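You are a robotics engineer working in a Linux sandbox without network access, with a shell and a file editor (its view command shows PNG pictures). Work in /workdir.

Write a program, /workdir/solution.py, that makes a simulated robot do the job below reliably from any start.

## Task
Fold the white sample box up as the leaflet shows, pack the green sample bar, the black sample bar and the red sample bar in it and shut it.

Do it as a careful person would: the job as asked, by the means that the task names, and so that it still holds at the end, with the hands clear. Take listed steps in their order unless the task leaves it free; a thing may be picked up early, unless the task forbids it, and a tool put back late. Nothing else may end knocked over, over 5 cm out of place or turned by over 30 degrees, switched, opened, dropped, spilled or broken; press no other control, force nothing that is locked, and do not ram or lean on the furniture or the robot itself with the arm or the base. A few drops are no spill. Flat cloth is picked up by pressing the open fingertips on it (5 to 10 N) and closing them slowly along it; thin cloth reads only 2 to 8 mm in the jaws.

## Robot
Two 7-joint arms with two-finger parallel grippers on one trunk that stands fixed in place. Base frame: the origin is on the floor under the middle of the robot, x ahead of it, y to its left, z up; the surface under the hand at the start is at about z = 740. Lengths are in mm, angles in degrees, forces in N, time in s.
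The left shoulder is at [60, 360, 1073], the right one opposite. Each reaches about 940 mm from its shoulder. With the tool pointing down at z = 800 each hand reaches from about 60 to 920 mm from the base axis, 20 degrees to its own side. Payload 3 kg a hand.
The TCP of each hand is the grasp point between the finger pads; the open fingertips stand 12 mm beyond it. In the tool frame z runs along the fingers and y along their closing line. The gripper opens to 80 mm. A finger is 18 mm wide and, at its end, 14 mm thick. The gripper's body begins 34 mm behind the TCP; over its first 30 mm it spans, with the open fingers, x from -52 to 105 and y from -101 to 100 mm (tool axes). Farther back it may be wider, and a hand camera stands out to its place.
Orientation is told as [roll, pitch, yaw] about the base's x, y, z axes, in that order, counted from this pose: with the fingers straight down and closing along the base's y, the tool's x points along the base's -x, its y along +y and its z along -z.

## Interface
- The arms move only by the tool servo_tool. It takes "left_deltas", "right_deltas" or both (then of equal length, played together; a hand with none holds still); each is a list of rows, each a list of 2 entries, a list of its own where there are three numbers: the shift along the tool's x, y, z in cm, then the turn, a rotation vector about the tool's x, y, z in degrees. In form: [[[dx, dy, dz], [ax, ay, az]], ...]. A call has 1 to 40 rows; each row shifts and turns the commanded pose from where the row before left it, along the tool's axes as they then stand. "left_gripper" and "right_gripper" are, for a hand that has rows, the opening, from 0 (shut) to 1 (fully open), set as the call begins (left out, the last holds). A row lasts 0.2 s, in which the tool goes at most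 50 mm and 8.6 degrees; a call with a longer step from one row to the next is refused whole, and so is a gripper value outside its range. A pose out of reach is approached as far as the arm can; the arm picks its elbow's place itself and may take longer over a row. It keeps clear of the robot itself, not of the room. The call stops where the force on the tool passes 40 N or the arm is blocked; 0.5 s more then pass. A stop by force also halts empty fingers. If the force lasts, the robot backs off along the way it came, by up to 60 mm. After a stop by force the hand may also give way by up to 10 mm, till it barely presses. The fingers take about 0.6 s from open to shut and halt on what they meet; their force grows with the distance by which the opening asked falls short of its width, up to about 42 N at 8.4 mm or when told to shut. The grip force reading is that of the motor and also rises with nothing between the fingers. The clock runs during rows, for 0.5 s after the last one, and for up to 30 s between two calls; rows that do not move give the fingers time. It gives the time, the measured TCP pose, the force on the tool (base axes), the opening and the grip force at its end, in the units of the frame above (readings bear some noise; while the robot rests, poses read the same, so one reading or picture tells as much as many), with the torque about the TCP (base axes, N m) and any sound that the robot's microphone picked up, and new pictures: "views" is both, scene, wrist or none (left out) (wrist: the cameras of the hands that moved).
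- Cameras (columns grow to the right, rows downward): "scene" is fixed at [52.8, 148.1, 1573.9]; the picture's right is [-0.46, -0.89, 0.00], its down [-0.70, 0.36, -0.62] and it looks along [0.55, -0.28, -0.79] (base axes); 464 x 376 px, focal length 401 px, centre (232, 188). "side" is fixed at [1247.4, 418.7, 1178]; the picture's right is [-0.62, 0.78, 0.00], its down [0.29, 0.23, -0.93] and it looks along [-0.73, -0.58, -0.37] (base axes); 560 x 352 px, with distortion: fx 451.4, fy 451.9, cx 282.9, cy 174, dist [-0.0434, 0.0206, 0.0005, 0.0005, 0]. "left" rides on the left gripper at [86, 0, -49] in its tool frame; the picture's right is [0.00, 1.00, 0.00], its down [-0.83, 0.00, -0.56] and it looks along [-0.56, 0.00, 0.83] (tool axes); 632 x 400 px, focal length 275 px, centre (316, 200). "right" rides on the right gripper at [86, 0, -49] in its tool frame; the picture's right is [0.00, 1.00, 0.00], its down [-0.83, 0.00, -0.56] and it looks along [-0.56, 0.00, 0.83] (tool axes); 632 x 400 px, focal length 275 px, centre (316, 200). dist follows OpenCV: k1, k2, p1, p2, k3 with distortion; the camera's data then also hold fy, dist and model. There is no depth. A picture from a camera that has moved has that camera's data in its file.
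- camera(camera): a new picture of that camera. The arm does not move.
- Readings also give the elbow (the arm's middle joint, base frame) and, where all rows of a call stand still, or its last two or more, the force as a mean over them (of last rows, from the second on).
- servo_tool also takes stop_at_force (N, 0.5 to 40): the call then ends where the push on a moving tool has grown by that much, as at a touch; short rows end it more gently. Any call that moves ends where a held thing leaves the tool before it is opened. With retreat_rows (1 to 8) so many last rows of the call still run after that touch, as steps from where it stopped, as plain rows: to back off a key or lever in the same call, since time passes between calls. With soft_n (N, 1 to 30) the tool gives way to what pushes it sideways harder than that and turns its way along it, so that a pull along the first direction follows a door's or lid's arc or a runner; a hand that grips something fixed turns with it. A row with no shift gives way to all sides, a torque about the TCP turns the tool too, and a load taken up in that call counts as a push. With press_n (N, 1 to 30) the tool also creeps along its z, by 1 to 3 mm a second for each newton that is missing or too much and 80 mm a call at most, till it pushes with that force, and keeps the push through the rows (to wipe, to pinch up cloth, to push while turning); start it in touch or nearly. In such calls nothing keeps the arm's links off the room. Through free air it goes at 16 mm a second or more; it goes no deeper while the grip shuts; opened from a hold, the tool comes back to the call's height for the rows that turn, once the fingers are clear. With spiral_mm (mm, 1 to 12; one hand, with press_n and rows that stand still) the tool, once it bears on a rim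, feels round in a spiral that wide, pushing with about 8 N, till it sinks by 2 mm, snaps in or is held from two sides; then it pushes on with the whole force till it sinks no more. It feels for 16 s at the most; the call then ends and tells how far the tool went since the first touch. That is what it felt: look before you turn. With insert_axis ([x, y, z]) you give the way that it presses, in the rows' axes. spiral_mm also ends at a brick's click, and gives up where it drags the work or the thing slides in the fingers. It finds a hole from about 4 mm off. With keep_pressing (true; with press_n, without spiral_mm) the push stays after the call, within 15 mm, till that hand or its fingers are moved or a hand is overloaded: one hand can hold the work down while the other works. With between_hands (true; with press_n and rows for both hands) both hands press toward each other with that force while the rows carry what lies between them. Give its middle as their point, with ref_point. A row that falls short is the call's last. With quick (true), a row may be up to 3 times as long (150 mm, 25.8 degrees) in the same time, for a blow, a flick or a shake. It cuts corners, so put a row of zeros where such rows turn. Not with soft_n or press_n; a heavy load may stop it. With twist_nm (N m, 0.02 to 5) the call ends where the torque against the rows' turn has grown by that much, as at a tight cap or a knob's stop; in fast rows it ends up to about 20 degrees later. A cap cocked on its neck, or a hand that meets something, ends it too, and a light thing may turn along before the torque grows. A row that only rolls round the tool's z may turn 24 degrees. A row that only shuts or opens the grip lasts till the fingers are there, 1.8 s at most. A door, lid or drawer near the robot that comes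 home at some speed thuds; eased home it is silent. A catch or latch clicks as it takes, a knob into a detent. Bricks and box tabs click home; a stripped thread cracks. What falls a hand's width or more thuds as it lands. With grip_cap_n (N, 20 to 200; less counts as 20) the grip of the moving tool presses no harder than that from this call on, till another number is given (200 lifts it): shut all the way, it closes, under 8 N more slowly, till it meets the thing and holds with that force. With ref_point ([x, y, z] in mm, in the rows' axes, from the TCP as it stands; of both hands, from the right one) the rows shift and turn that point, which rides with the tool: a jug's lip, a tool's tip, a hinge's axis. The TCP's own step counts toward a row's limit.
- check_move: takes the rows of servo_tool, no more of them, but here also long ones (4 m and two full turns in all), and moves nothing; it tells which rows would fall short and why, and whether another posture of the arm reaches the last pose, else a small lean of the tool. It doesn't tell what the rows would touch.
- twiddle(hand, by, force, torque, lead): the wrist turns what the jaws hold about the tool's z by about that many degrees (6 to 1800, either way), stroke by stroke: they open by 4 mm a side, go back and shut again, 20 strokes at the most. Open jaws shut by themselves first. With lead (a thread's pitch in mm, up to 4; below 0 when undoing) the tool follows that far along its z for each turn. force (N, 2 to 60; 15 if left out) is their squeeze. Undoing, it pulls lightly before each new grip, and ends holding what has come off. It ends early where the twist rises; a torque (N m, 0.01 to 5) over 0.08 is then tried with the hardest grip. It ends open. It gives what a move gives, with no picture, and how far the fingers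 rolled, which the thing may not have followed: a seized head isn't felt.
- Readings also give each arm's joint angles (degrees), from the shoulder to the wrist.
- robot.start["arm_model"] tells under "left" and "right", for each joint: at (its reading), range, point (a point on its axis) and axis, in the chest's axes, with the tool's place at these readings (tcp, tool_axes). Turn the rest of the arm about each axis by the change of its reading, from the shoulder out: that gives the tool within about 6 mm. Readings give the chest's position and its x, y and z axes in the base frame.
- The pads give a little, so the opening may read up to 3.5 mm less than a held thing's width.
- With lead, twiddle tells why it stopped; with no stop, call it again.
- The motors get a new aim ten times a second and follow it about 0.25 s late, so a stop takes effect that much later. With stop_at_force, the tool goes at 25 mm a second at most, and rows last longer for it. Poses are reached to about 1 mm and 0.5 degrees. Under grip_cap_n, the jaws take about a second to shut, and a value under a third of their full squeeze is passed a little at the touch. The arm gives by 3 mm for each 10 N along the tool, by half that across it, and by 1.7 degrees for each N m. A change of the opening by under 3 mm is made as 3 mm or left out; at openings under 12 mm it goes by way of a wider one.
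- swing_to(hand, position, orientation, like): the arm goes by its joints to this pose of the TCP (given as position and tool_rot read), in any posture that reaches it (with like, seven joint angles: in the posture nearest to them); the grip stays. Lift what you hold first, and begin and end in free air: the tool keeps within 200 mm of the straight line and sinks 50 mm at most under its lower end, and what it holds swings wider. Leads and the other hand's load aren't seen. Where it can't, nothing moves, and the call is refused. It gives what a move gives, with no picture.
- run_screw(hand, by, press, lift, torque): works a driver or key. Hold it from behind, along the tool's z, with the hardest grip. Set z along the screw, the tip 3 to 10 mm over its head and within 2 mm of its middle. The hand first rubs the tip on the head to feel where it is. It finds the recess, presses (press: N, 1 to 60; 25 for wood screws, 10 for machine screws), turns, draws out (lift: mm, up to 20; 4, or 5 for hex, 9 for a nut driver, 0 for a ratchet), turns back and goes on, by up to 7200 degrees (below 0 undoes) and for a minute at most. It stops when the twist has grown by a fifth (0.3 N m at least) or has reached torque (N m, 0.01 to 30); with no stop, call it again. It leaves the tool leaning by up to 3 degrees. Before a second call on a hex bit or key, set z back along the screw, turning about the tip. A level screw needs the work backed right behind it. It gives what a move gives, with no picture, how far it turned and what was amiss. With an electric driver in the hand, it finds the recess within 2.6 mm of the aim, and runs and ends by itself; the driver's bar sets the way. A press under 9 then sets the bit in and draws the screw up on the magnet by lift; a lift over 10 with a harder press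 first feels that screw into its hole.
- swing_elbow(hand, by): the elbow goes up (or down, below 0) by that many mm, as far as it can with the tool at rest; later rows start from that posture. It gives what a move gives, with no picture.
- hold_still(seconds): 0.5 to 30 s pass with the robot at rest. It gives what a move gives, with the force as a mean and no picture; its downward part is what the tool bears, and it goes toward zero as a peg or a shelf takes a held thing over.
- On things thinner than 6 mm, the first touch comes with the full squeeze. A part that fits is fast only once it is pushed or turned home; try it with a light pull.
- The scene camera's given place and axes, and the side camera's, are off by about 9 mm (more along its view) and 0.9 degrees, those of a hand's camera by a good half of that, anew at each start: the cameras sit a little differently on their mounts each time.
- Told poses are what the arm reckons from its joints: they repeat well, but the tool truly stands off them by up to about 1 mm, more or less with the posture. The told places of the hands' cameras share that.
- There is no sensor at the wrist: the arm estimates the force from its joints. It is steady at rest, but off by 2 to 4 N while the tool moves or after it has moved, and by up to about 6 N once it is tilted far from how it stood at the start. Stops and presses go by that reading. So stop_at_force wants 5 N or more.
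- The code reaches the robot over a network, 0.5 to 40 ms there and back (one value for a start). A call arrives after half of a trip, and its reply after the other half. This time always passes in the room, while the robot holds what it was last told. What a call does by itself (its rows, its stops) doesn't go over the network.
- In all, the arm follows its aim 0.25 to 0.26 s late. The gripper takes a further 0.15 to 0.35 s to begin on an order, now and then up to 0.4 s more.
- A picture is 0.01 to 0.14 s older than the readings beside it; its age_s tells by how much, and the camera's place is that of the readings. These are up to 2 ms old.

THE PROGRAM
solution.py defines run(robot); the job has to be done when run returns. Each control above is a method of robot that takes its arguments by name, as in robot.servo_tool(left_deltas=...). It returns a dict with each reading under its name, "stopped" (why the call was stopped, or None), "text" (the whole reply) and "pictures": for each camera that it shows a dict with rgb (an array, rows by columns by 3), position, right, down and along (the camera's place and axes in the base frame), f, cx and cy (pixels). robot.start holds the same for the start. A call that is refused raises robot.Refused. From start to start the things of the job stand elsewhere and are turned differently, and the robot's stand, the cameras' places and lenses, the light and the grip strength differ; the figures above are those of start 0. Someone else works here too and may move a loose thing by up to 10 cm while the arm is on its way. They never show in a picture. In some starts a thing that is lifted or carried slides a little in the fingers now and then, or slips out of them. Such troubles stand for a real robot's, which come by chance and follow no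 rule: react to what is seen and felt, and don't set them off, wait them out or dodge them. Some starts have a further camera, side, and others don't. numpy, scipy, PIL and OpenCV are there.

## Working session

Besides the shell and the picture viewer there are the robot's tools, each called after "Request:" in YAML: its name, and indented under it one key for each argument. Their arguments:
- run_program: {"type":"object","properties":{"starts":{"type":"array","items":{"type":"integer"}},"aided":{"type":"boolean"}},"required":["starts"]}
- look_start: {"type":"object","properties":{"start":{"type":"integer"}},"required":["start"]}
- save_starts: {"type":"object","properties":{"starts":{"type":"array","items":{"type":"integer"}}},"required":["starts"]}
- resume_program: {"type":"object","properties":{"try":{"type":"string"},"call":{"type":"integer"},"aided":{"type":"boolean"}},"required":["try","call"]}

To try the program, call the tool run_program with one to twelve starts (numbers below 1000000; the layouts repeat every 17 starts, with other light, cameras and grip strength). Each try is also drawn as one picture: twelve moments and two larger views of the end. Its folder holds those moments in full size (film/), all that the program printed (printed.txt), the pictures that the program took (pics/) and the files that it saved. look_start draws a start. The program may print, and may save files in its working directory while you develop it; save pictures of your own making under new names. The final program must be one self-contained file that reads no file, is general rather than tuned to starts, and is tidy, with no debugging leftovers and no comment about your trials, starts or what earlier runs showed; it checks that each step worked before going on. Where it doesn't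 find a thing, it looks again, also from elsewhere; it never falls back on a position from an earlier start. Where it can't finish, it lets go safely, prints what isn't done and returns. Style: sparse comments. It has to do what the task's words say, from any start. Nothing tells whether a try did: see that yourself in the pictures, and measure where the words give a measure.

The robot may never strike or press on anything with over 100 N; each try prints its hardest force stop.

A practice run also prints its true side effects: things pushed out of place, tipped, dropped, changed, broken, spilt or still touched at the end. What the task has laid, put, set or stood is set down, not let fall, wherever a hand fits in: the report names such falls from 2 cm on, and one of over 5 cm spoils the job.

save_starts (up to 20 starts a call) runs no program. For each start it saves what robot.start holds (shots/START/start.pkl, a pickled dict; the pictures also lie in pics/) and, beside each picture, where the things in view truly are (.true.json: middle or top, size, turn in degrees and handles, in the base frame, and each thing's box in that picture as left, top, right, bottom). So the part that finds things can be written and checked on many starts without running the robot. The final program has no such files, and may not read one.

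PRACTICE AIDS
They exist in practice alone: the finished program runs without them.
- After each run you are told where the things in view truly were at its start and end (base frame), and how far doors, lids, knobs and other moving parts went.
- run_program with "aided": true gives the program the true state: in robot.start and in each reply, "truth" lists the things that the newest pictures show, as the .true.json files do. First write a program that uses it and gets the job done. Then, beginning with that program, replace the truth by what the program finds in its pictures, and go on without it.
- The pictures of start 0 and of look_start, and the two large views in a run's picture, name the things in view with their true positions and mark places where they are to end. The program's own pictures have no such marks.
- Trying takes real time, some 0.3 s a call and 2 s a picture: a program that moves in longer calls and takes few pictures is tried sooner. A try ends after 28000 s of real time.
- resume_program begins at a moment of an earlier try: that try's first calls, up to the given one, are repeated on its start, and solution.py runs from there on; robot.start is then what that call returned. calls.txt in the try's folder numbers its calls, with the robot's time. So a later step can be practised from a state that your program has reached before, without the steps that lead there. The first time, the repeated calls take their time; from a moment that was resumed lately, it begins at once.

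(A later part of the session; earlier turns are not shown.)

```bash
cd /workdir && cat -n src/c_job.py | sed -n 380,760p
```

```text
   380	        arms.go(s, *[pose(a) for a in np.linspace(start, top, 14)], rest=2)
   381	        arms.wait(4)
   382	        arms.go(s, *[pose(a) for a in np.linspace(top, 85, 7)], pose(85, 40, 4), pose(85, 115, 4))
   383	        self.unpinch(-s, held)
   384	        self.angle['ear', s, -1] = 91
   385	
   386	    def at_front(self, u, z, tilt=0, y=0, lean=0):
   387	        """Left hand astride the front wall; y picks the point across the fingertips."""
   388	        return self.box.pose((u, 24, z), ry(tilt) @ sideways(1, lean), (0, y, 12))
   389	
   390	    def is_rolled(self):
   391	        return self.angle['front'] > 76  # only its tabs keep the wall from springing back
   392	
   393	    def is_locked(self):
   394	        return self.is_rolled() and self.arms.clicks >= (2 if self.attempt < 3 else 1)
   395	
   396	    def fold_front(self):
   397	        arms, at = self.arms, self.at_front
   398	        self.mishaps = [{'front': 45, 'top': 50, 'inner': inner} for inner in (20, 60)] + [{'front': 30}]
   399	        if self.is_rolled():
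   400	            arms.go(1, at(73.5, 100), at(73.5, 58), grip=40, step=30)
   401	            arms.go(1, at(73.5, 8), guard=15)
   402	        else:
   403	            arms.clicks = 0
   404	            edge = folded(self.angle)[list(PANELS).index('inner'), :, 1].mean(0)[::2] - (BASE_U, CARD / 2)
   405	            if bearing(edge) < 65 or edge[1] > 75:
   406	                self.lift_front(edge)
   407	            else:
   408	                self.right_front()
   409	            for key in ((50, 32, 12, 30), (53, 26, 0, 26), (53, 18, 0, 26), (53, 8, 0, 26)):
   410	                load = self.bear_on(*key)
   411	            z = 8 + np.clip(load, 0, 10) / 3  # the inner wall has to rise as its tabs scrape along the base
   412	            for tilt, width, grip in ((0, 22, 16), (6, 19, 10), (6, 15, 6), (0, 11, 4)):
   413	                arms.go(1, at(78.5, z, tilt, width / 2), grip=grip, rest=6, guard=25)
   414	        self.angle.update(LOCKED)
   415	        self.seat_tabs()
   416	        if arms.clicks >= 2:
   417	            self.mishaps = []
   418	
   419	    def lift_front(self, edge):
   420	        """Raises the wall by its free edge; the leading finger carries that over till the other is behind the wall."""
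   421	        arms, at = self.arms, self.at_front
   422	        start, turn = bearing(edge) if bearing(edge) > 6 else 0, rz(-42) @ ry(-12) @ sideways(-1, 17)
   423	        if start < 65:
   424	            self.lift_edge(1, (BASE_U, 24), 0, np.linalg.norm(edge), sideways(1), start, (-42, -4, turn, 22))
   425	            lift = [(cs(a), 82 - max(0, a - 25) * 0.2) for a in np.arange(start + 2, 72, 2.5)]
   426	            arms.go(1, *[at(BASE_U + r * c, CARD / 2 + r * s - 2 * c, 0, -14) for (c, s), r in lift])
   427	        else:
   428	            self.hold_down(-1, -42, -4, turn, 22, at(130, 130, 0, -14))
   429	            arms.go(1, at(130, 68, 0, -14), at(110, 68, 0, -14), step=15)
   430	        arms.go(1, at(86, 70, 5, -37), grip=46, rest=3)
   431	        arms.go(1, *[at(*key, -37) for key in ((68, 71, 18), (54, 69, 27), (42, 68, 33))], guard=25)
   432	        self.pass_ears()
   433	        arms.go(-1, self.box.pose((-50, -12, 25), turn), self.box.pose((-90, -130, 140), rz(-42) @ sideways(-1)))
   434	
   435	    def right_front(self):
   436	        """Stands a half rolled wall up from outside, with all of it between the open fingers."""
   437	        def pose(a, gap=0, width=80):
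   438	            (c, s), off = cs(a), 3 + gap
   439	            return self.at_front(BASE_U + 36 * c + off * s, max(CARD / 2 + 36 * s - off * c, 21),
   440	                                 np.interp(a, (60, 90), (35, 43)), width / 2, 13)
   441	
   442	        arms, start = self.arms, min(self.angle['front'], 80)
   443	        entry = pose(start, 9)
   444	        self.hold_down(-1, -165, -20, sideways(-1, 6), 18, shifted(entry, 90 * UP))
   445	        arms.go(1, shifted(entry, 55 * UP + self.box.axes @ vec(15, 0, 0)), grip=80, rest=3)
   446	        arms.go(1, entry, guard=12)
   447	        arms.go(1, *[pose(a) for a in np.linspace(start, 90, 12)], guard=25)
   448	        for width in (68, 56, 44):
   449	            arms.go(1, pose(90, 0, width), grip=width, rest=3, guard=25)
   450	        self.pass_ears()
   451	
   452	    def bear_on(self, u, z, tilt, width):
   453	        """Puts the leading fingertip at (u, z), on the inner wall. Returns how hard it is borne up there."""
   454	        self.arms.go(1, self.at_front(u, z, tilt, -width / 2), grip=width, rest=3, guard=25)
   455	        return self.arms.read(1, 'ft_force')[2]
   456	
   457	    def pass_ears(self):
   458	        """Each press draws the sides up but wedges the ears in under the inner wall; easing off frees them."""
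   459	        self.bear_on(43, 60, 35, 44)
   460	        for u, force in ((51, 15), (48, 15), (48, 17), (48, 20), (48, 23)):
   461	            self.bear_on(u, 55, 28, 37)
   462	            if self.arms.lean({1: -UP}, force, 13, 23) is None:
   463	                break
   464	
   465	    def seat_tabs(self):
   466	        """The left hand rocks the squeezed wall to start the tabs in their slots; the right presses them home."""
   467	        def above(v, z):
   468	            return self.box.pose((64, v, z), ry(5) @ sideways(-1, 39))
   469	
   470	        arms, at = self.arms, self.at_front
   471	        if arms.grip(1, 0) > 12:
   472	            arms.go(1, at(73.5, 12), grip=28, rest=3)
   473	            arms.grip(1, 0, 6)
   474	        if not 7 < arms.read(1, 'grip_width') < 14:
   475	            raise Blocked('the double wall is not between the fingers')
   476	        aside = self.box.axes @ vec(0, min(-140 - self.box.local(arms.tip(-1))[1], 0), 0)
   477	        arms.go(-1, arms.raised(-1, 20), shifted(arms.raised(-1, 30), aside), self.stand_by(-1), grip=0)
   478	        arms.straighten(-1, self.stand_by(-1))
   479	        arms.go(-1, above(-120, 110), above(-70, 73))
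   480	        arms.go(-1, above(-70, 60), guard=15)
   481	        arms.go(1, at(73.5, 2), at(73.5, 2, -10), step=2, rest=2)
   482	        arms.lean({-1: -UP}, 14, 8, 22)
   483	        for width in (10, 0, 10):  # held loosely, the inner wall can slide down between the pads
   484	            if arms.clicks < 2:
   485	                arms.go(1, at(73.5, 9), grip=width, rest=5)
   486	            if arms.clicks < 2 and width:
   487	                arms.lean({-1: -UP}, 8, 1, 6)
   488	        arms.go(1, at(73.5, 9), grip=20, rest=4)
   489	        arms.go(1, at(73.5, 14), grip=70, rest=3)
   490	        arms.go(1, at(73.5, 100, lean=10), step=25)
   491	        arms.go(-1, above(-70, 68), above(-80, 110), step=20)
   492	
   493	    # The lid
   494	
   495	    def on_wing(self, s, back, lid, v, depth, lean, tilt=0):
   496	        """Shut fingers with the inner edge of their tips at v, `depth` inside the lid's plane."""
   497	        u, z = on_lid(back, lid, 108, depth)
   498	        return self.box.pose((u, s * v, z), ry(tilt) @ sideways(s, lean), (-9, 0, 12))
   499	
   500	    def behind_wing(self, s, back, lid, v, lean, out=0):
   501	        """Fingertips against the outside of a wing that flares from the lid."""
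   502	        c, n = cs(min(self.angle['wing', s], 62))
   503	        depth = ((v - LID_V) * n - CARD / 2) / c - 14 * cs(back + lid)[1]
   504	        return self.on_wing(s, back, lid, v + out, depth, lean)
   505	
   506	    def raise_back(self):
   507	        arms, start = self.arms, max(self.angle['back'] - 8, 0)
   508	        keys = (start, 0, 101, 40), (start + 20, 0, 99, 40), (60, 3, 98, 38), (90, 12, 98, 35)
   509	        aside = self.box.pose((-185, 165, 140), sideways(1, 25))
   510	        arms.go(1, aside, grip=0)
   511	        held = self.pinch_front(-1, -55, 20)
   512	        arms.go(1, self.behind_wing(1, *keys[0], 35), step=25)
   513	        arms.go(1, *[self.behind_wing(1, *key) for key in [keys[0]] + ramp(*keys, n=8)], step=10, rest=2)
   514	        arms.wait(5)
   515	        down = ramp(keys[-1], (35, 0, 99, 38), n=10)
   516	        arms.go(1, *[self.behind_wing(1, *key) for key in down], self.behind_wing(1, *down[-1], 45), aside)
   517	        self.unpinch(-1, held)
   518	        self.angle['back'] = 48
   519	
   520	    def is_shut(self):
   521	        return self.angle['back'] > 82 and self.angle['lid'] > 85 and min(self.angle['wing', s] for s in HANDS) > 60
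   522	
   523	    def shut(self):
   524	        if self.angle['back'] < 78 or self.angle['lid'] < 60:
   525	            self.lower_lid()
   526	        else:
   527	            self.press_lid()
   528	
   529	    def lower_lid(self):
   530	        """Takes the lid by its wings, squeezes them square and leads them in between the sides."""
   531	        arms, back, lid = self.arms, self.angle['back'] - 8, self.angle['lid']
   532	        entry = {s: self.behind_wing(s, back, lid, 104, 38, 38) for s in HANDS}
   533	        arms.move({s: [shifted(entry[s], vec(30, 0, 90)), entry[s]] for s in HANDS}, grip=0, step=25)
   534	        keys = (back, lid, 104, 38), (90, 10, 107, 30)
   535	        arms.move({s: [self.behind_wing(s, *key) for key in [keys[0]] + ramp(*keys, n=16)] for s in HANDS}, step=10)
   536	        arms.move({s: [self.on_wing(s, 90, 10, 94, 2, 30)] for s in HANDS}, step=3)
   537	        squeeze = arms.lean({s: self.box.axes @ vec(0, -s, 0) for s in HANDS}, 8, 2, 12)
   538	        if squeeze is None:
   539	            raise Blocked('the lid is not between the fingers')
   540	        keys = ramp((10, 0), (35, 22), (55, 30), (76, 30))
   541	        arms.move({s: [self.on_wing(s, 90, a, 94 - squeeze, 2, 30, tilt) for a, tilt in keys] for s in HANDS}, rest=2)
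   542	        away = {s: self.on_wing(s, 90, 76, 118, 2, 30, 30) for s in HANDS}
   543	        arms.move({s: [away[s]] for s in HANDS}, step=5)
   544	        arms.move({s: [shifted(away[s], 110 * UP)] for s in HANDS}, step=25)
   545	        self.angle.update(back=90, lid=76)
   546	        self.angle.update({('wing', s): 88 for s in HANDS})
   547	
   548	    def press_lid(self):
   549	        arms, h = self.arms, 1 if self.box.xy[1] > 0 else -1
   550	        u, z = on_lid(self.angle['back'], self.angle['lid'], 115, -CARD)
   551	        arms.go(h, self.box.pose((u, 0, z + 70)), self.box.pose((u, 0, z + 22)), grip=0, step=30)
   552	        arms.go(h, self.box.pose((42, 0, 39)), feel=12)
   553	        arms.wait(2)
   554	        arms.go(h, arms.raised(h, 60), self.box.pose((70, 0, 54)), step=8)
   555	        arms.lean({h: -UP}, 28, 8, 26)  # squares the wall top
   556	        arms.go(h, arms.raised(h, 70), step=8)
   557	        self.angle['lid'] = 90
   558	
   559	    # The bars
   560	
   561	    def in_box(self, bar):
   562	        corners = (outline(bar, BAR[:2] / 2) - self.box.xy) @ self.box.axes[:2, :2]
   563	        return bar.level and bool((np.abs(corners) < (60, 84)).all())
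   564	
   565	    def packed(self, name):
   566	        for key, bar in list(self.bars.items()):
   567	            if any(picture.shows(bar) for picture in self.pictures):
   568	                self.note_bar(self.pictures, key)
   569	        bar = self.bars.get(name)
   570	        if bar is None or not self.in_box(bar):
   571	            return False
   572	        v = self.box.local(bar.origin)[1]
   573	        return SLOTS[name] == 0 or (v / SLOTS[name] > 0.88 and abs(wrap(bar.yaw - self.box.yaw, 180)) < 12)
   574	
   575	    def room_for(self, name, bar):
   576	        """The least gap between the open fingers round a bar and the other bars and the walls."""
   577	        tips, shanks = outline(bar, (10, 42)), outline(bar, (11, 50))
   578	        gaps = [gap_to(tips, other, BAR[:2] / 2).min() for key, other in self.bars.items() if key != name]
   579	        walls = gap_to(shanks, self.box, (BASE_U, BASE_V))
   580	        return min(gaps + [-walls.max() - 3 if gap_to(bar.xy, self.box, (BASE_U, BASE_V)) < 0 else walls.min() - 8])
   581	
   582	    def nearer_hand(self, xy):
   583	        h = min(HANDS, key=lambda h: np.linalg.norm(xy - shoulder(h)))
   584	        return h, np.linalg.norm(xy - shoulder(h))
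   585	
   586	    def clearance(self, pose):
   587	        """How far the hand's body keeps from the leaflets and from what lies on the table, up to 25 mm."""
   588	        points = pose[0] + HAND @ pose[1].T
   589	        gaps = [25, points[:, 2].min() - TABLE - 10]
   590	        for leaflet in self.leaflets:
   591	            x, y, z = (leaflet.local(points) @ rx(-60)).T
   592	            gaps.append(np.linalg.norm(np.maximum([np.abs(x) - 211, -y - 302, z], 0), axis=0).min())
   593	        return min(gaps)
   594	
   595	    def grasp(self, h, bar):
   596	        """The hand's turn, in the bar's frame, for gripping it across its width, and how good that grip is."""
   597	        yaw = -h * bar.yaw + h * bearing(bar.xy - shoulder(h))
   598	        turns = [(rz(half), wrap(yaw + half - 70) + 70) for half in (0, 180)]
   599	        options = [(turn, self.clearance(bar.pose((0, 0, 6), turn)) - abs(wrist - 110) / 40)
   600	                   for turn, wrist in turns if -75 < wrist < 212]
   601	        return max(options, key=lambda option: option[1])
   602	
   603	    def pack(self, name):
   604	        if name not in self.bars:
   605	            for x in (660, 540, 740):
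   606	                self.scan_bars(x)
   607	                if name in self.bars:
   608	                    return
   609	            raise Blocked('the bar is not to be seen')
   610	        bar = self.bars[name]
   611	        h, distance = self.nearer_hand(bar.xy)
   612	        outer = [self.box.local(self.bars[key].origin)[1] for key in SLOTS if SLOTS[key] and key in self.bars]
   613	        near_box = gap_to(bar.xy, self.box, (BASE_U, BASE_V)) < 0
   614	        if SLOTS[name] == 0 and len(outer) == 2 and min(map(abs, outer)) < 56 and not near_box:
   615	            self.spread(h, np.mean(outer))
   616	        elif bar.level and (distance > REACH or name in self.crowded or self.room_for(name, bar) < 2
   617	                            or self.grasp(h, bar)[1] < 12):
   618	            self.slide_bar(h, name)
   619	        else:
   620	            self.carry_bar(h, name)
   621	
   622	    def stand_by(self, h):
   623	        return Frame(*self.box.xy).pose((-30, 250 * h, 330), sideways(h))
   624	
   625	    def hover(self, h, name, pose):
   626	        """Moves over a bar and looks again, as it may have been moved. Returns the bar and the picture."""
   627	        arms, before = self.arms, self.bars[name]
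   628	        arms.move({h: [arms.raised(h, 200), shifted(pose, 70 * UP), pose], -h: [self.stand_by(-h)]}, rest=1)
   629	        picture = self.eyes.picture(h)
   630	        if self.note_bar([picture], name) is None:
   631	            self.bars[name] = before
   632	            arms.go(h, max((shifted(pose, 60 * UP + y * pose[1][:, 1]) for y in (-40, 40)), key=self.clearance), rest=1)
   633	            picture = self.eyes.picture(h)
   634	            if self.note_bar([picture], name) is None:
   635	                raise Blocked('the bar is no longer there')
   636	        bar = self.bars[name]
   637	        if np.linalg.norm(bar.xy - before.xy) > 12 or abs(wrap(bar.yaw - before.yaw)) > 12:
   638	            raise Blocked('the bar has moved')
   639	        return bar, picture
   640	
   641	    def slide_bar(self, h, name):
   642	        """Draws a bar to a spot where it can be gripped, with a fingertip on its top."""
   643	        def pose(xy, z, twist=0, lean=0):
   644	            d = xy - shoulder(h)
   645	            tilt = np.interp(np.linalg.norm(d), (755, 875, 900), (0, 35, 47))
   646	            turn = rz(bearing(d)) @ rx(-lean) @ ry(-tilt) @ rz(h * (twist - 180))
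   647	            return ROOM.pose((*xy, z + corner_drop(turn)), turn)
   648	
   649	        def off_middle(axes):
   650	            # As far toward the shoulder as the reach needs, with the fingertips' lowest corner still on the top.
   651	            corner = axes[:2, :2] @ (-np.sign(axes[2, :2]) * (8, 13))
   652	            offsets = grid(range(-36, 37, 2), range(-12, 13, 2)) @ bar.axes[:2, :2].T - corner
   653	            stretch = np.maximum(np.linalg.norm(bar.xy + offsets - shoulder(h), axis=1) - 901, 0)
   654	            return offsets[np.argmin(np.abs(offsets @ bar.axes[:2, :2]) @ (0.1, 1) + 10 * stretch)]
   655	
   656	        def drawn_back(*how):
   657	            touch = pose(bar.xy, top, *how)
   658	            return shifted(touch, touch[1] @ vec(-15, 0, -115))
   659	
   660	        def stance(poses):
   661	            return max(grid((0, -25, 25, 50, 75), (0, 10, 20)),
   662	                       key=lambda how: min(map(self.clearance, poses(*how))) - np.abs(how) @ (0.03, 0.2))
   663	
   664	        arms, bar = self.arms, self.bars[name]
   665	        top = bar.z + BAR[2]
   666	        arms.grip(h, 0, 0)
   667	        bar, picture = self.hover(h, name, drawn_back(*stance(lambda *how: [drawn_back(*how)])))
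   668	        by = self.free_spot(name, bar, picture) - bar.xy
   669	        way = bar.xy + by * np.linspace(0, 1, int(np.linalg.norm(by) / 8) + 2)[:, None]
   670	        how = stance(lambda *how: [pose(xy, top, *how) for xy in way])
   671	        way += off_middle(pose(bar.xy, top, *how)[1])
   672	        arms.go(h, pose(way[0], top + 100, *how), pose(way[0], top + 30, *how), step=25)
   673	        arms.go(h, pose(way[0], top + 8, *how), guard=12)
   674	        if not arms.go(h, pose(way[0], top - 8, *how), step=1.2, feel=6):
   675	            raise Blocked('no bar under the finger')
   676	        z = arms.aim[h][0][2] - pose(way[0], 0, *how)[0][2] - 3
   677	        self.bars[name] = Bar(*(bar.xy + by), bar.yaw, bar.z)
   678	        self.crowded.discard(name)
   679	        arms.go(h, *[pose(xy, z, *how) for xy in way], rest=1)
   680	
   681	    def free_spot(self, name, bar, picture):
   682	        """The nearest spot within reach that has room for the hand and a clear way to it."""
   683	        others = [other for key, other in self.bars.items() if key != name]
   684	        inside = gap_to(bar.xy, self.box, (BASE_U, BASE_V)) < 0
   685	        clutter = (1 - picture.wood) * ~picture.cover([bar.world(HALO)]) * (not inside)
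   686	        best, least = None, np.inf
   687	        for by in grid(range(-220, 61, 10), range(-120, 121, 10)):
   688	            there = Bar(*(bar.xy + by), bar.yaw, bar.z)
   689	            h, distance = self.nearer_hand(there.xy)
   690	            if distance > REACH - 18 or np.linalg.norm(by) < (35 if name in self.crowded else 10):
   691	                continue
   692	            way = np.vstack([outline(bar, BAR[:2] / 2 + 2) + by * t for t in np.linspace(0.2, 1, 5)])
   693	            swept = np.vstack([way, outline(there, (10, 42))])
   694	            rub = (sum(max(0, 2 - gap_to(way, other, BAR[:2] / 2).min()) for other in others)
   695	                   + picture.pick(clutter, picture.project(np.c_[swept, np.full(len(swept), TABLE + 4)])).sum() / 2
   696	                   + max(0, way[:, 1].max() + 5 - self.left_edge) * (not inside))
   697	            tight = max(0, 8 - self.room_for(name, there)) + max(0, 20 - self.grasp(h, there)[1])
   698	            cost = np.linalg.norm(by) + 10 * rub + 30 * tight
   699	            if cost < least:
   700	                best, least = there.xy, cost
   701	        if best is None:
   702	            raise Stuck('the bar is out of reach')
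   703	        return best
   704	
   705	    def spread(self, h, v):
   706	        """Pushes the two outer bars apart by opening the fingers between them."""
   707	        def pose(v, z):
   708	            return self.box.pose((-3, v, z), rz(-180 * h))
   709	
   710	        arms, ahead = self.arms, self.box.axes @ vec(60, 0, 0)
   711	        arms.move({h: [shifted(pose(v, 200), ahead), pose(v, 30)], -h: [self.stand_by(-h)]}, grip=0)
   712	        arms.go(h, pose(v, 8), guard=10)
   713	        arms.go(h, pose(0, 8), step=4)
   714	        arms.grip(h, 52, 5)
   715	        arms.go(h, pose(0, 70), shifted(pose(0, 200), ahead), grip=44, step=25)
   716	
   717	    def carry_bar(self, h, name):
   718	        def over(z):
   719	            return bar.pose((0, 0, z), turn)
   720	
   721	        def slot(z):
   722	            return self.box.pose((-3, SLOTS[name], z), rz(-180 * h))
   723	
   724	        arms, bar = self.arms, self.bars[name]
   725	        turn, _ = self.grasp(h, bar)
   726	        arms.grip(h, 54, 0)
   727	        bar, _ = self.hover(h, name, over(110))
   728	        arms.go(h, over(55))
   729	        self.crowded.add(name)
   730	        arms.go(h, over(6), guard=12)
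   731	        self.crowded.discard(name)
   732	        if not 34 < arms.grip(h, 0, 5) < 44:
   733	            raise Blocked('the bar is not between the fingers')
   734	        del self.bars[name]
   735	        high = 60 if bar.level else 85
   736	        lifted = shifted(over(6), UP * (high - 6 - bar.z))
   737	        try:
   738	            arms.go(h, lifted, slot(high), slot(32), step=25, carry=True)
   739	            if not arms.go(h, slot(15), feel=7, carry=True):
   740	                arms.go(h, slot(5), step=1.2, feel=7, carry=True)
   741	            if arms.tip(h)[2] > TABLE + 20:
   742	                raise Blocked('something lies in the bar\'s place')
   743	        except Blocked:
   744	            if 34 < arms.read(h, 'grip_width') < 44 and arms.grip(h, 0) > 34:
   745	                arms.go(h, arms.raised(h, high), lifted, shifted(over(6), 20 * UP), step=20)
   746	                arms.go(h, over(2), feel=7)
   747	            raise
   748	        arms.grip(h, 47)
   749	        self.bars[name] = Bar(*slot(0)[0][:2], self.box.yaw, CARD)
   750	        arms.go(h, slot(70), shifted(slot(200), self.box.axes @ vec(60, 0, 0)), grip=47, step=25)
   751	
   752	
   753	def run(robot):
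   754	    job = Job(robot)
   755	    try:
   756	        job.work()
   757	        print('The box is folded, packed and shut.')
   758	    except (Stuck, Blocked, robot.Refused) as why:
   759	        job.let_go()
   760	        print(f'Not done: {job.doing} and what follows it ({why}).')
```

```bash
cd /workdir && cat -n src/a_base.py; cat src/z_dev.py; cat pk.py fr.sh lg.sh odd.sh
```

```text
     1	"""Folds the white sample box, packs the three sample bars in it and shuts it.
     2	
     3	Hands are +1 (left) and -1 (right). The box frame stands on the table under the middle of the
     4	base, with u toward the front wall, v to the left and z up. Lengths are in mm, angles in degrees.
     5	"""
     6	import re
     7	
     8	import cv2
     9	import numpy as np
    10	from scipy.optimize import least_squares
    11	from scipy.spatial.transform import Rotation
    12	
    13	HANDS = {1: 'left', -1: 'right'}
    14	TABLE = 740.0
    15	REACH = 780
    16	DOWN = np.diag([-1.0, 1.0, -1.0])
    17	UP = np.array([0.0, 0.0, 1.0])
    18	TIP = (0, 0, 12)
    19	HAND = np.array([(x, y, z) for x in (-22, 22) for y in np.linspace(-102, 102, 7) for z in (-34, -110)]
    20	                + [(x, y, z) for x in (-52, 70, 112) for y in (-20, 20) for z in (-45, -88)])  # body and camera
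    21	
    22	CARD = 3.0
    23	BASE_U, BASE_V, WALL = 76.5, 96.5, 43.5
    24	LID, LID_V, WING, FLAP = 142.5, 92.0, 35.5, 36.0
    25	BAR = np.array([85.0, 40.0, 18.0])
    26	LOCKED = {'front': 89.5, 'top': 81, 'inner': 98, ('side', 1): 89, ('side', -1): 89,
    27	          ('ear', 1, 1): 90, ('ear', -1, 1): 90}
    28	SLOTS = {'green': 41, 'black': -41, 'red': 0}
    29	
    30	
    31	class Blocked(Exception):
    32	    """A move did not go as planned; the step is tried again after a new look."""
    33	
    34	
    35	class Stuck(Exception):
    36	    """The job cannot be finished."""
    37	
    38	
    39	def vec(*values):
    40	    return np.array(values, float)
    41	
    42	
    43	def cs(angle):
    44	    return np.cos(np.radians(angle)), np.sin(np.radians(angle))
    45	
    46	
    47	def rx(angle):
    48	    c, s = cs(angle)
    49	    return np.array([[1, 0, 0], [0, c, -s], [0, s, c]])
    50	
    51	
    52	def ry(angle):
    53	    c, s = cs(angle)
    54	    return np.array([[c, 0, s], [0, 1, 0], [-s, 0, c]])
    55	
    56	
    57	def rz(angle):
    58	    c, s = cs(angle)
    59	    return np.array([[c, -s, 0], [s, c, 0], [0, 0, 1]])
    60	
    61	
    62	def about(rotvec):
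    63	    return Rotation.from_rotvec(rotvec, degrees=True).as_matrix()
    64	
    65	
    66	def rotvec_of(matrix):
    67	    return Rotation.from_matrix(matrix).as_rotvec(degrees=True)
    68	
    69	
    70	def bearing(d):
    71	    return np.degrees(np.arctan2(d[1], d[0]))
    72	
    73	
    74	def wrap(angle, period=360):
    75	    return (angle + period / 2) % period - period / 2
    76	
    77	
    78	def sideways(h, lean=0):
    79	    """Fingers closing along u, the camera on the hand's own side, leaning out to that side."""
    80	    return rx(-h * lean) @ rz(-90 * h)
    81	
    82	
    83	def shoulder(h):
    84	    return vec(60, 360 * h)
    85	
    86	
    87	class Frame:
    88	    def __init__(self, x=0.0, y=0.0, yaw=0.0, z=0.0):
    89	        self.xy, self.yaw, self.z = vec(x, y), yaw, z
    90	        self.origin, self.axes = vec(x, y, TABLE + z), rz(yaw)
    91	
    92	    def world(self, points):
    93	        return self.origin + np.asarray(points, float) @ self.axes.T
    94	
    95	    def local(self, points):
    96	        return (np.asarray(points, float) - self.origin) @ self.axes
    97	
    98	    def pose(self, point, turn=np.eye(3), at=TIP):
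    99	        """The TCP pose that puts the tool's point `at` on `point`, turned from straight down."""
   100	        axes = self.axes @ turn @ DOWN
   101	        return self.world(point) - axes @ vec(*at), axes
   102	
   103	    def toward(self, other, t):
   104	        return Frame(*(self.xy + (other.xy - self.xy) * t), self.yaw + wrap(other.yaw - self.yaw) * t)
   105	
   106	
   107	ROOM = Frame()
   108	
   109	
   110	def shifted(pose, by):
   111	    return pose[0] + by, pose[1]
   112	
   113	
   114	class Arms:
   115	    """Turns poses into servo rows and keeps track of where each hand has been sent."""
   116	
   117	    def __init__(self, robot):
   118	        self.robot = robot
   119	        self.reading = robot.start
   120	        self.clicks = 0
   121	        self.sync()
   122	
   123	    def take(self, reply):
   124	        self.reading = reply
   125	        self.clicks += sum(line.count('click') for line in reply['text'].splitlines() if 'heard' in line)
   126	
   127	    def read(self, h, what):
   128	        return np.array(self.reading[f'{HANDS[h]}_{what}'], float)
   129	
   130	    def pose(self, h):
   131	        turn = Rotation.from_euler('xyz', self.read(h, 'tool_rot'), degrees=True)
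   132	        return self.read(h, 'position'), turn.as_matrix() @ DOWN
   133	
   134	    def tip(self, h):
   135	        position, axes = self.pose(h)
   136	        return position + axes @ TIP
   137	
   138	    def sync(self):
   139	        self.aim = {h: self.pose(h) for h in HANDS}
   140	
   141	    @staticmethod
   142	    def yaw_and_lean(h, axes):
   143	        """Splits an orientation into a yaw within the wrist's range and the lean left over."""
   144	        _, _, z, w = Rotation.from_matrix(axes @ DOWN).as_quat()
   145	        yaw = wrap(2 * bearing((w, z)) + 65 * h) - 65 * h
   146	        return yaw, rotvec_of(axes @ DOWN @ rz(-yaw))
   147	
   148	    def between(self, h, a, b, t):
   149	        (yaw_a, lean_a), (yaw_b, lean_b) = self.yaw_and_lean(h, a[1]), self.yaw_and_lean(h, b[1])
   150	        turn = about(lean_a + (lean_b - lean_a) * t) @ rz(yaw_a + (yaw_b - yaw_a) * t)
   151	        return a[0] + (b[0] - a[0]) * t, turn @ DOWN
   152	
   153	    def rows_needed(self, h, a, b, step):
   154	        (yaw_a, lean_a), (yaw_b, lean_b) = self.yaw_and_lean(h, a[1]), self.yaw_and_lean(h, b[1])
   155	        turn = abs(yaw_b - yaw_a) + np.linalg.norm(lean_b - lean_a)
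   156	        return int(np.ceil(max(np.linalg.norm(b[0] - a[0]) / step, turn / 8, 0.5)))
   157	
   158	    def move(self, ways, step=40, grip=None, rest=0, guard=None, feel=None, carry=False):
   159	        """Takes each hand through its poses, in step with the other.
   160	
   161	        A push of more than `guard` newtons raises Blocked; one of `feel` ends the move and
   162	        returns True. Card that slips out of loose fingers matters only with `carry`.
   163	        """
   164	        aims = dict(self.aim)
   165	        paths = {h: [aims[h]] for h in ways}
   166	        for i in range(max(map(len, ways.values()))):
   167	            legs = {h: (paths[h][-1], way[min(i, len(way) - 1)]) for h, way in ways.items()}
   168	            n = max(self.rows_needed(h, *leg, step) for h, leg in legs.items())
   169	            for h, leg in legs.items():
   170	                paths[h] += [self.between(h, *leg, (k + 1) / n) for k in range(n)]
   171	        for path in paths.values():
   172	            path += path[-1:] * rest
   173	        for i in range(0, len(path) - 1, 40):
   174	            stop = self.servo({h: p[i:i + 41] for h, p in paths.items()}, grip, guard or feel)
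   175	            slipped = re.search(r'row (\d+).*left the tool', stop)
   176	            if slipped and not carry:
   177	                rest_of = {h: paths[h][i + int(slipped[1]):] if h in paths else [aims[h]] for h in HANDS}
   178	                return self.move(rest_of, step, guard=guard, feel=feel)
   179	            if stop and feel and not slipped:
   180	                return True
   181	            if stop:
   182	                raise Blocked(stop)
   183	        return False
   184	
   185	    def servo(self, paths, grip, limit):
   186	        order = {'stop_at_force': limit} if limit else {}
   187	        for h, path in paths.items():
   188	            order[f'{HANDS[h]}_deltas'] = [[((q - p) @ a / 10).tolist(), rotvec_of(a.T @ b).tolist()]
   189	                                           for (p, a), (q, b) in zip(path, path[1:])]
   190	            if grip is not None:
   191	                order[f'{HANDS[h]}_gripper'] = grip / 80
   192	        self.take(self.robot.servo_tool(**order))
   193	        self.aim.update({h: path[-1] for h, path in paths.items()})
   194	        if self.reading['stopped']:
   195	            self.sync()
   196	        elif 'out of reach' in self.reading['text']:
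   197	            self.sync()
   198	            raise Blocked('out of reach')
   199	        return self.reading['stopped'] or ''
   200	
   201	    def go(self, h, *poses, **how):
   202	        return self.move({h: poses}, **how)
   203	
   204	    def grip(self, h, width, rest=4):
   205	        self.go(h, self.aim[h], grip=width, rest=rest)
   206	        return float(self.read(h, 'grip_width'))
   207	
   208	    def wait(self, seconds):
   209	        self.take(self.robot.hold_still(seconds=seconds))
   210	
   211	    def lean(self, directions, force, first, limit):
   212	        """Slowly advances each hand till it pushes with `force`. Returns how far they went, or None."""
   213	        start = {h: (self.aim[h], self.read(h, 'ft_force')) for h in directions}
   214	        gone = dict.fromkeys(directions, float(first))
   215	        while max(gone.values()) <= limit:
   216	            self.move({h: [shifted(start[h][0], d * gone[h])] for h, d in directions.items()}, step=1.7, rest=2)
   217	            push = {h: (start[h][1] - self.read(h, 'ft_force')) @ d for h, d in directions.items()}
   218	            weak = [h for h in directions if push[h] < force - 2.5]
   219	            if not weak:
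   220	                return max(gone.values())
   221	            for h in weak:
   222	                gone[h] += 2.5 if push[h] < 4 else np.clip((force - push[h]) / 3, 1, 4)
   223	        return None
   224	
   225	    def raised(self, h, height):
   226	        position, axes = self.aim[h]
   227	        return shifted((position, axes), UP * max(0, TABLE + height - (position + axes @ TIP)[2]))
   228	
   229	    def straighten(self, h, pose):
   230	        """Swings an arm to the pose with its elbow up, if it has fallen short or its elbow has wandered."""
   231	        position, axes = pose
   232	        heading = bearing((position - axes[:, 2] * 207)[:2] - shoulder(h))
   233	        like = vec(-h * heading, 25, 0, 115, 0, 45, h * (self.yaw_and_lean(h, axes)[0] - heading))
   234	        if (np.abs(self.read(h, 'joint angles') - like)[[0, 2, 4]].max() > 15
   235	                or np.linalg.norm(self.read(h, 'position') - position) > 15):
   236	            orientation = Rotation.from_matrix(axes @ DOWN).as_euler('xyz', degrees=True)
   237	            try:
   238	                self.take(self.robot.swing_to(hand=HANDS[h], position=position.tolist(),
   239	                                              orientation=orientation.tolist(), like=like.tolist()))
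   240	            except self.robot.Refused:
   241	                self.take(self.robot.swing_elbow(hand=HANDS[h], by=250))

# ---- dev shim
import pickle, time, copy, builtins
def print(*a):
    t=' '.join(map(str,a)); open('log.txt','a').write(t+'\n')
    if t.startswith(('DONE','NOT DONE')): builtins.print(t[:150])
NAMES={'front':'front wall','top':'wall top','inner':'inner wall','back':'back wall','lid':'lid','flap':'lid flap'}
SHORT={'front':'fw','top':'wt','inner':'iw','back':'bw','lid':'lid','flap':'lf'}
for s_,n_,c_ in ((1,'right','+'),(-1,'left','-')):
    NAMES.update({('side',s_):n_+' side',('wing',s_):n_+' lid wing',('ear',s_,1):n_+' front ear',('ear',s_,-1):n_+' back ear'})
    SHORT.update({('side',s_):'s'+c_,('wing',s_):'w'+c_,('ear',s_,1):'fe'+c_,('ear',s_,-1):'be'+c_})
np.set_printoptions(precision=0,suppress=True,linewidth=200)
def truebox(T,old=None):
    b=T.get('white sample box')
    if b is None: return old
    c=np.array(b['centre'][:2]); d=[]
    for a,z in (('right side','left side'),('right front ear','left front ear'),('right back ear','left back ear')):
        a,z=(T.get('white sample box '+k) for k in (a,z))
        if a and z and abs(a['now']-z['now'])<20: d.append(np.array(a['pivot'][:2])-z['pivot'][:2])
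    y0=wrap(b['yaw']-90,180); yaw=bearing(np.sum(d,0))-90 if d else y0
    return Frame(*c,np.clip(yaw,y0-.5,y0+.5))
TRIES=0
CAMS=['scene','right']
class Spy:
    def __init__(s,robot,n=0):
        s.r=robot; s.start=robot.start; s.Refused=robot.Refused; s.n=n; s.T={}; s.all={}; s.shots=[]; s.t=0; s.verbose=False
    def __getattr__(s,name):
        f=getattr(s.r,name)
        def g(**k):
            s.n+=1; r=f(**k); s.t=r.get('time',s.t)
            if name=='camera':
                new={t['name']:t for t in r.get('truth',[])}; s.T.update(new); s.all.update(new); s.shots.append((s.n,k['camera']))
            else:
                s.T={}
                if r.get('stopped') and not (s.job.doing.startswith('packing') and 'as was asked' in r['stopped']): print('   !',s.n,r['stopped'][:70])
                if 'out of reach' in r.get('text',''): print('   ?',s.n,[l[:300] for l in r['text'].splitlines() if 'out of reach' in l])
                if 'passed its limit' in (r.get('stopped') or ''):
                    for h in HANDS: print('     ',HANDS[h],np.array(r[HANDS[h]+'_position']),np.array(r[HANDS[h]+'_joint angles']),np.array(r[HANDS[h]+'_ft_force']),np.array(r[HANDS[h]+'_moment'])*10)
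                    for c in ('scene','side'):
                        if c in s.start['pictures'] or s.verbose:
                            try: s.n+=1; s.r.camera(camera=c)
                            except s.Refused: s.n-=1
                if s.job.box is not None:
                    b=s.job.box; import traceback
                    w=[x for x in traceback.extract_stack()[:-1] if x.name not in('go','move','servo','grip','wait','<lambda>','lean','g','bear_on')][-1]
                    o=''
                    for h in HANDS:
                        if 1:
                            R=Rotation.from_euler('xyz',r[HANDS[h]+'_tool_rot'],degrees=True).as_matrix()@DOWN
                            o+=f" {HANDS[h][0].upper()}{b.local(r[HANDS[h]+'_position']+R@TIP)} F{np.array(r[HANDS[h]+'_ft_force'])@b.axes} g{r[HANDS[h]+'_grip_width']:.0f}"
                    if s.verbose>1:
                        T={}
                        for c in ['scene','side','right'][:s.verbose-1 if w.name not in('hold_down','view','straighten') else 0]:
                            if c in s.start['pictures'] or c in CAMS: q=s.r.camera(camera=c); s.n+=1; T.update({t['name']:t for t in q.get('truth',[])})
                        o+=' '+' '.join(f"{SHORT[p]}={T['white sample box '+NAMES[p]]['now']:.0f}" for p in WATCH if 'white sample box '+NAMES[p] in T)
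                        if 'white sample box' in T: o+=f" box{b.local(T['white sample box']['centre'])[:2]}"
                    print('     >',s.n,w.name,' '.join(o.split()),*[l for l in r['text'].splitlines() if 'heard' in l])
                    open('joints.txt','a').write(repr((s.n,w.name,[list(map(float,r[HANDS[h]+'_joint angles'])) for h in HANDS]))+'\n')
            return r
        return g
def run(robot):
    state=None
    RESUME=min(RESUMES,key=lambda r:abs(float([l for l in open(f'/workdir/runs/{r[0]}/calls.txt') if l.split()[0]==str(r[1])][0].split()[1])-robot.start['time']),default=None)
    if RESUME: state=[l for l in pickle.load(open(f'/workdir/runs/{RESUME[0]}/looks.pkl','rb')) if l['call']<=RESUME[1]][-1]
    spy=Spy(robot,RESUME[1] if RESUME else 0); job=spy.job=Job(spy); job.doing='survey'; job.attempt=0; E=job.eyes; looks=[]; last={}
    true_angle=dict.fromkeys(HINGES,0.0)
    KEEP=('box','angle','seen','bars','left_edge','near_edge','locked','leaflets')
    def truth_box(pictures,box,angle,*a):
        angle=angle[0] if isinstance(angle,list) else angle
        return truebox(spy.T,box),{p:float(spy.T.get('white sample box '+NAMES[p],{'now':angle[p]})['now']) for p in HINGES}
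    def truth_bar(pictures,name,*a,**k):
        t=spy.T.get(name+' sample bar')
        if t is None: print('   no truth for',name); t=spy.all.get(name+' sample bar')
        return t and Bar(*t['centre'][:2],a[1].yaw+wrap(t['yaw']+90-a[1].yaw,180),t['foot_top_z'][0]-TABLE)
    if 'box' in TRUTH: E.read_box=truth_box
    if 'bar' in TRUTH: E.find_bar=truth_bar
    elif 'truth' in robot.start:
        fb=E.find_bar
        def find_bar(pictures,name,*a,**k):
            b=fb(pictures,name,*a,**k); t=spy.T.get(name+' sample bar')
            if t:
                e=None if b is None else np.r_[b.xy-t['centre'][:2],b.z+TABLE-t['foot_top_z'][0],wrap(b.yaw-t['yaw']-90,180)]
                if (e is not None and np.abs(e).max()>5) or (e is None and (len(pictures)==1 or t['centre'][0]<job.box.xy[0]+170)): print('   bar error',spy.n,name,e,t['centre'],t['tilt'])
            return b
        E.find_bar=find_bar
    look=job.look
    def look2(**k):
        before=dict(box=(*job.box.xy,job.box.yaw),angle=dict(job.angle)); t0=time.process_time(); look(**k); cpu=time.process_time()-t0
        tb,ta=truth_box(None,job.box,job.angle) if spy.T else (job.box,job.angle)
        ch=' '.join(f'{SHORT[p]}={ta[p]:.0f}' for p in HINGES if abs(ta[p]-last.get(p,0))>=3)
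        for p in HINGES:
            if abs(ta[p]-last.get(p,0))>=3: last[p]=ta[p]
        err=' '.join(f'{SHORT[p]}{job.angle[p]-ta[p]:+.0f}' for p in HINGES if abs(job.angle[p]-ta[p])>(8 if p not in ('top','inner') else 25))
        e=np.r_[job.box.xy-tb.xy,job.box.yaw-tb.yaw]
        if np.abs(e*[1,1,2]).max()>2.4: err+=f' box{e}'
        print(spy.n,f'{spy.t:.0f}s',job.doing.split(' ',1)[-1][-14:],job.attempt,f'({tb.xy[0]:.0f},{tb.xy[1]:.0f},{tb.yaw:.0f})',ch,'ERR '+err if err else '',f'cpu{cpu:.0f}' if cpu>20 else '')
        looks.append(dict(call=spy.n,shots=spy.shots[-len(job.pictures):],before=before,truth=dict(spy.T),doing=job.doing,cams={h:dict(copy.deepcopy(vars(c))) for h,c in E.cameras.items()},clicks=job.arms.clicks,
            state={k:dump(getattr(job,k,None)) for k in KEEP}))
        pickle.dump(looks,open('looks.pkl','wb'))
    def dump(x):
        if isinstance(x,Bar): return ('B',*x.values)
        if isinstance(x,Frame): return ('F',*x.xy,x.yaw,x.z)
        if isinstance(x,dict): return {k:dump(v) for k,v in x.items()}
        return [dump(v) for v in x] if isinstance(x,list) else x
    def undump(x):
        if isinstance(x,tuple): return (Frame if x[0]=='F' else Bar)(*x[1:])
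        if isinstance(x,dict): return {k:undump(v) for k,v in x.items()}
        return [undump(v) for v in x] if isinstance(x,list) else x
    job.look=look2
    pic=E.picture; shots=[]
    def picture(h):
        p=pic(h); shots.append((spy.n,h,job.doing,{k:v for k,v in spy.T.items() if 'bar' in k or 'leaflet' in k or k=='white sample box'})); pickle.dump(shots,open('shots.pkl','wb')); return p
    E.picture=picture
    fl=E.find_leaflets
    def find_leaflets(P):
        L=fl(P); l=spy.all.get('sample box leaflet'); l=l and Frame(*l['centre'][:2],l['yaw']+180); (len(L)<2 or l is None or np.linalg.norm(L[0].world((211,0,0))[:2]-l.world((211,96.5,0))[:2])>8) and print('   leaflets',[x.world((211,0,0))[:2] for x in L],l and (l.world((211,96.5,0))[:2],round(wrap(l.yaw)))); return L
    E.find_leaflets=find_leaflets
    step=job.step
    def step2(name,*a,**k):
        if any(x in name for x in STOP): raise Stuck('dev stop')
        if TRIES: k['tries']=TRIES
        spy.verbose=max([v for x,v in VERBOSE.items() if x in name],default=0); step(name,*a,**k)
    job.step=step2
    try: RESUME and max(VERBOSE.values(),default=0)>2 and (robot.camera(camera='side'),CAMS.append('side'),setattr(spy,'n',spy.n+1))
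    except robot.Refused: pass
    if state:
        for k,v in state['state'].items(): setattr(job,k,undump(v))
        for h in HANDS: vars(E.cameras[h]).update(state['cams'][h])
        job.arms.clicks=state['clicks']; job.survey=lambda:None
        if 'front' in state['doing'] and not job.locked: job.mishaps=[{'front': 45, 'top': 50, 'inner': i} for i in (20, 60)]
    try: experiment(job,spy) if 'experiment' in globals() else job.work(); print('DONE',round(spy.t))
    except (Stuck,Blocked,robot.Refused) as why: job.let_go(); print('NOT DONE',job.doing,why)
    except Exception as why:
        import traceback; print(traceback.format_exc()[-900:]); print('NOT DONE crash',repr(why))
"pk.py RUN: per try, pecks and peak force of the front wall"
import sys,glob,re
for d in sorted(glob.glob(f'runs/{sys.argv[1]}*_start*')):
    L=[l for l in open(d+'/log.txt')]; C=[l for l in L if l.split()[:1]==['>']]
    fz=lambda l:float(re.search(r'L\[[^\]]*\] F\[([^\]]*)\]',l)[1].split()[2])
    g=lambda l:re.search(r'g(\d+) R',l)[1]
    seat=[l for l in C if l.split()[2]=='seat_tabs']
    print(d[5:],'pecks',[int(fz(l)) for l in C if l.split()[2]=='pass_ears'],'roll',[int(fz(l)) for l in C if l.split()[2]=='fold_front'],'g',seat and g(seat[0]),'click@',[i for i,l in enumerate(seat) if 'click' in l],len(seat))
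    for l in L:
        if 'the front wall' in l and not l.startswith('NOT') or l.startswith('   !'): print('    ',l[:120].strip())
#!/bin/bash
cd /workdir; ./lg.sh $1 0 999 | grep -v "hold_down\|view\|straighten\|lift_edge" | sed 's/ R\[[^g]*g[0-9]*//; s/\. / /g; s/\.\]/]/g' | awk -v n=${2:-13} '/^==/{k=0} k++<n'; ./lg.sh $1 | grep -v "^==\|survey\|   left \|   right \|stopped in row" | cut -c1-130
#!/bin/bash
# lg.sh RUN [from to] : summary, or call lines
for d in /workdir/runs/$1*; do echo "== $(basename $d)"
if [ -z "$2" ]; then grep -v '^     >' $d/log.txt | cut -c1-170; else awk -v a=$2 -v b=$3 '$1==">" && $2>=a && $2<=b' $d/log.txt | cut -c7-170; fi; done
#!/bin/bash
# odd.sh RUN : anomalies only
for d in /workdir/runs/$1*; do echo "== $(basename $d)"
grep -v '^     >' $d/log.txt | awk '/^[0-9]+ [0-9]+s /{ if ($0 ~ /ERR|cpu/ || ($0 !~ / bar |the lid/ && $0 ~ / [2-9] \(/) || $0 ~ / bar [4-9] \(|the lid [3-9] \(/) print; next} {print}' | cut -c1-150; done
```

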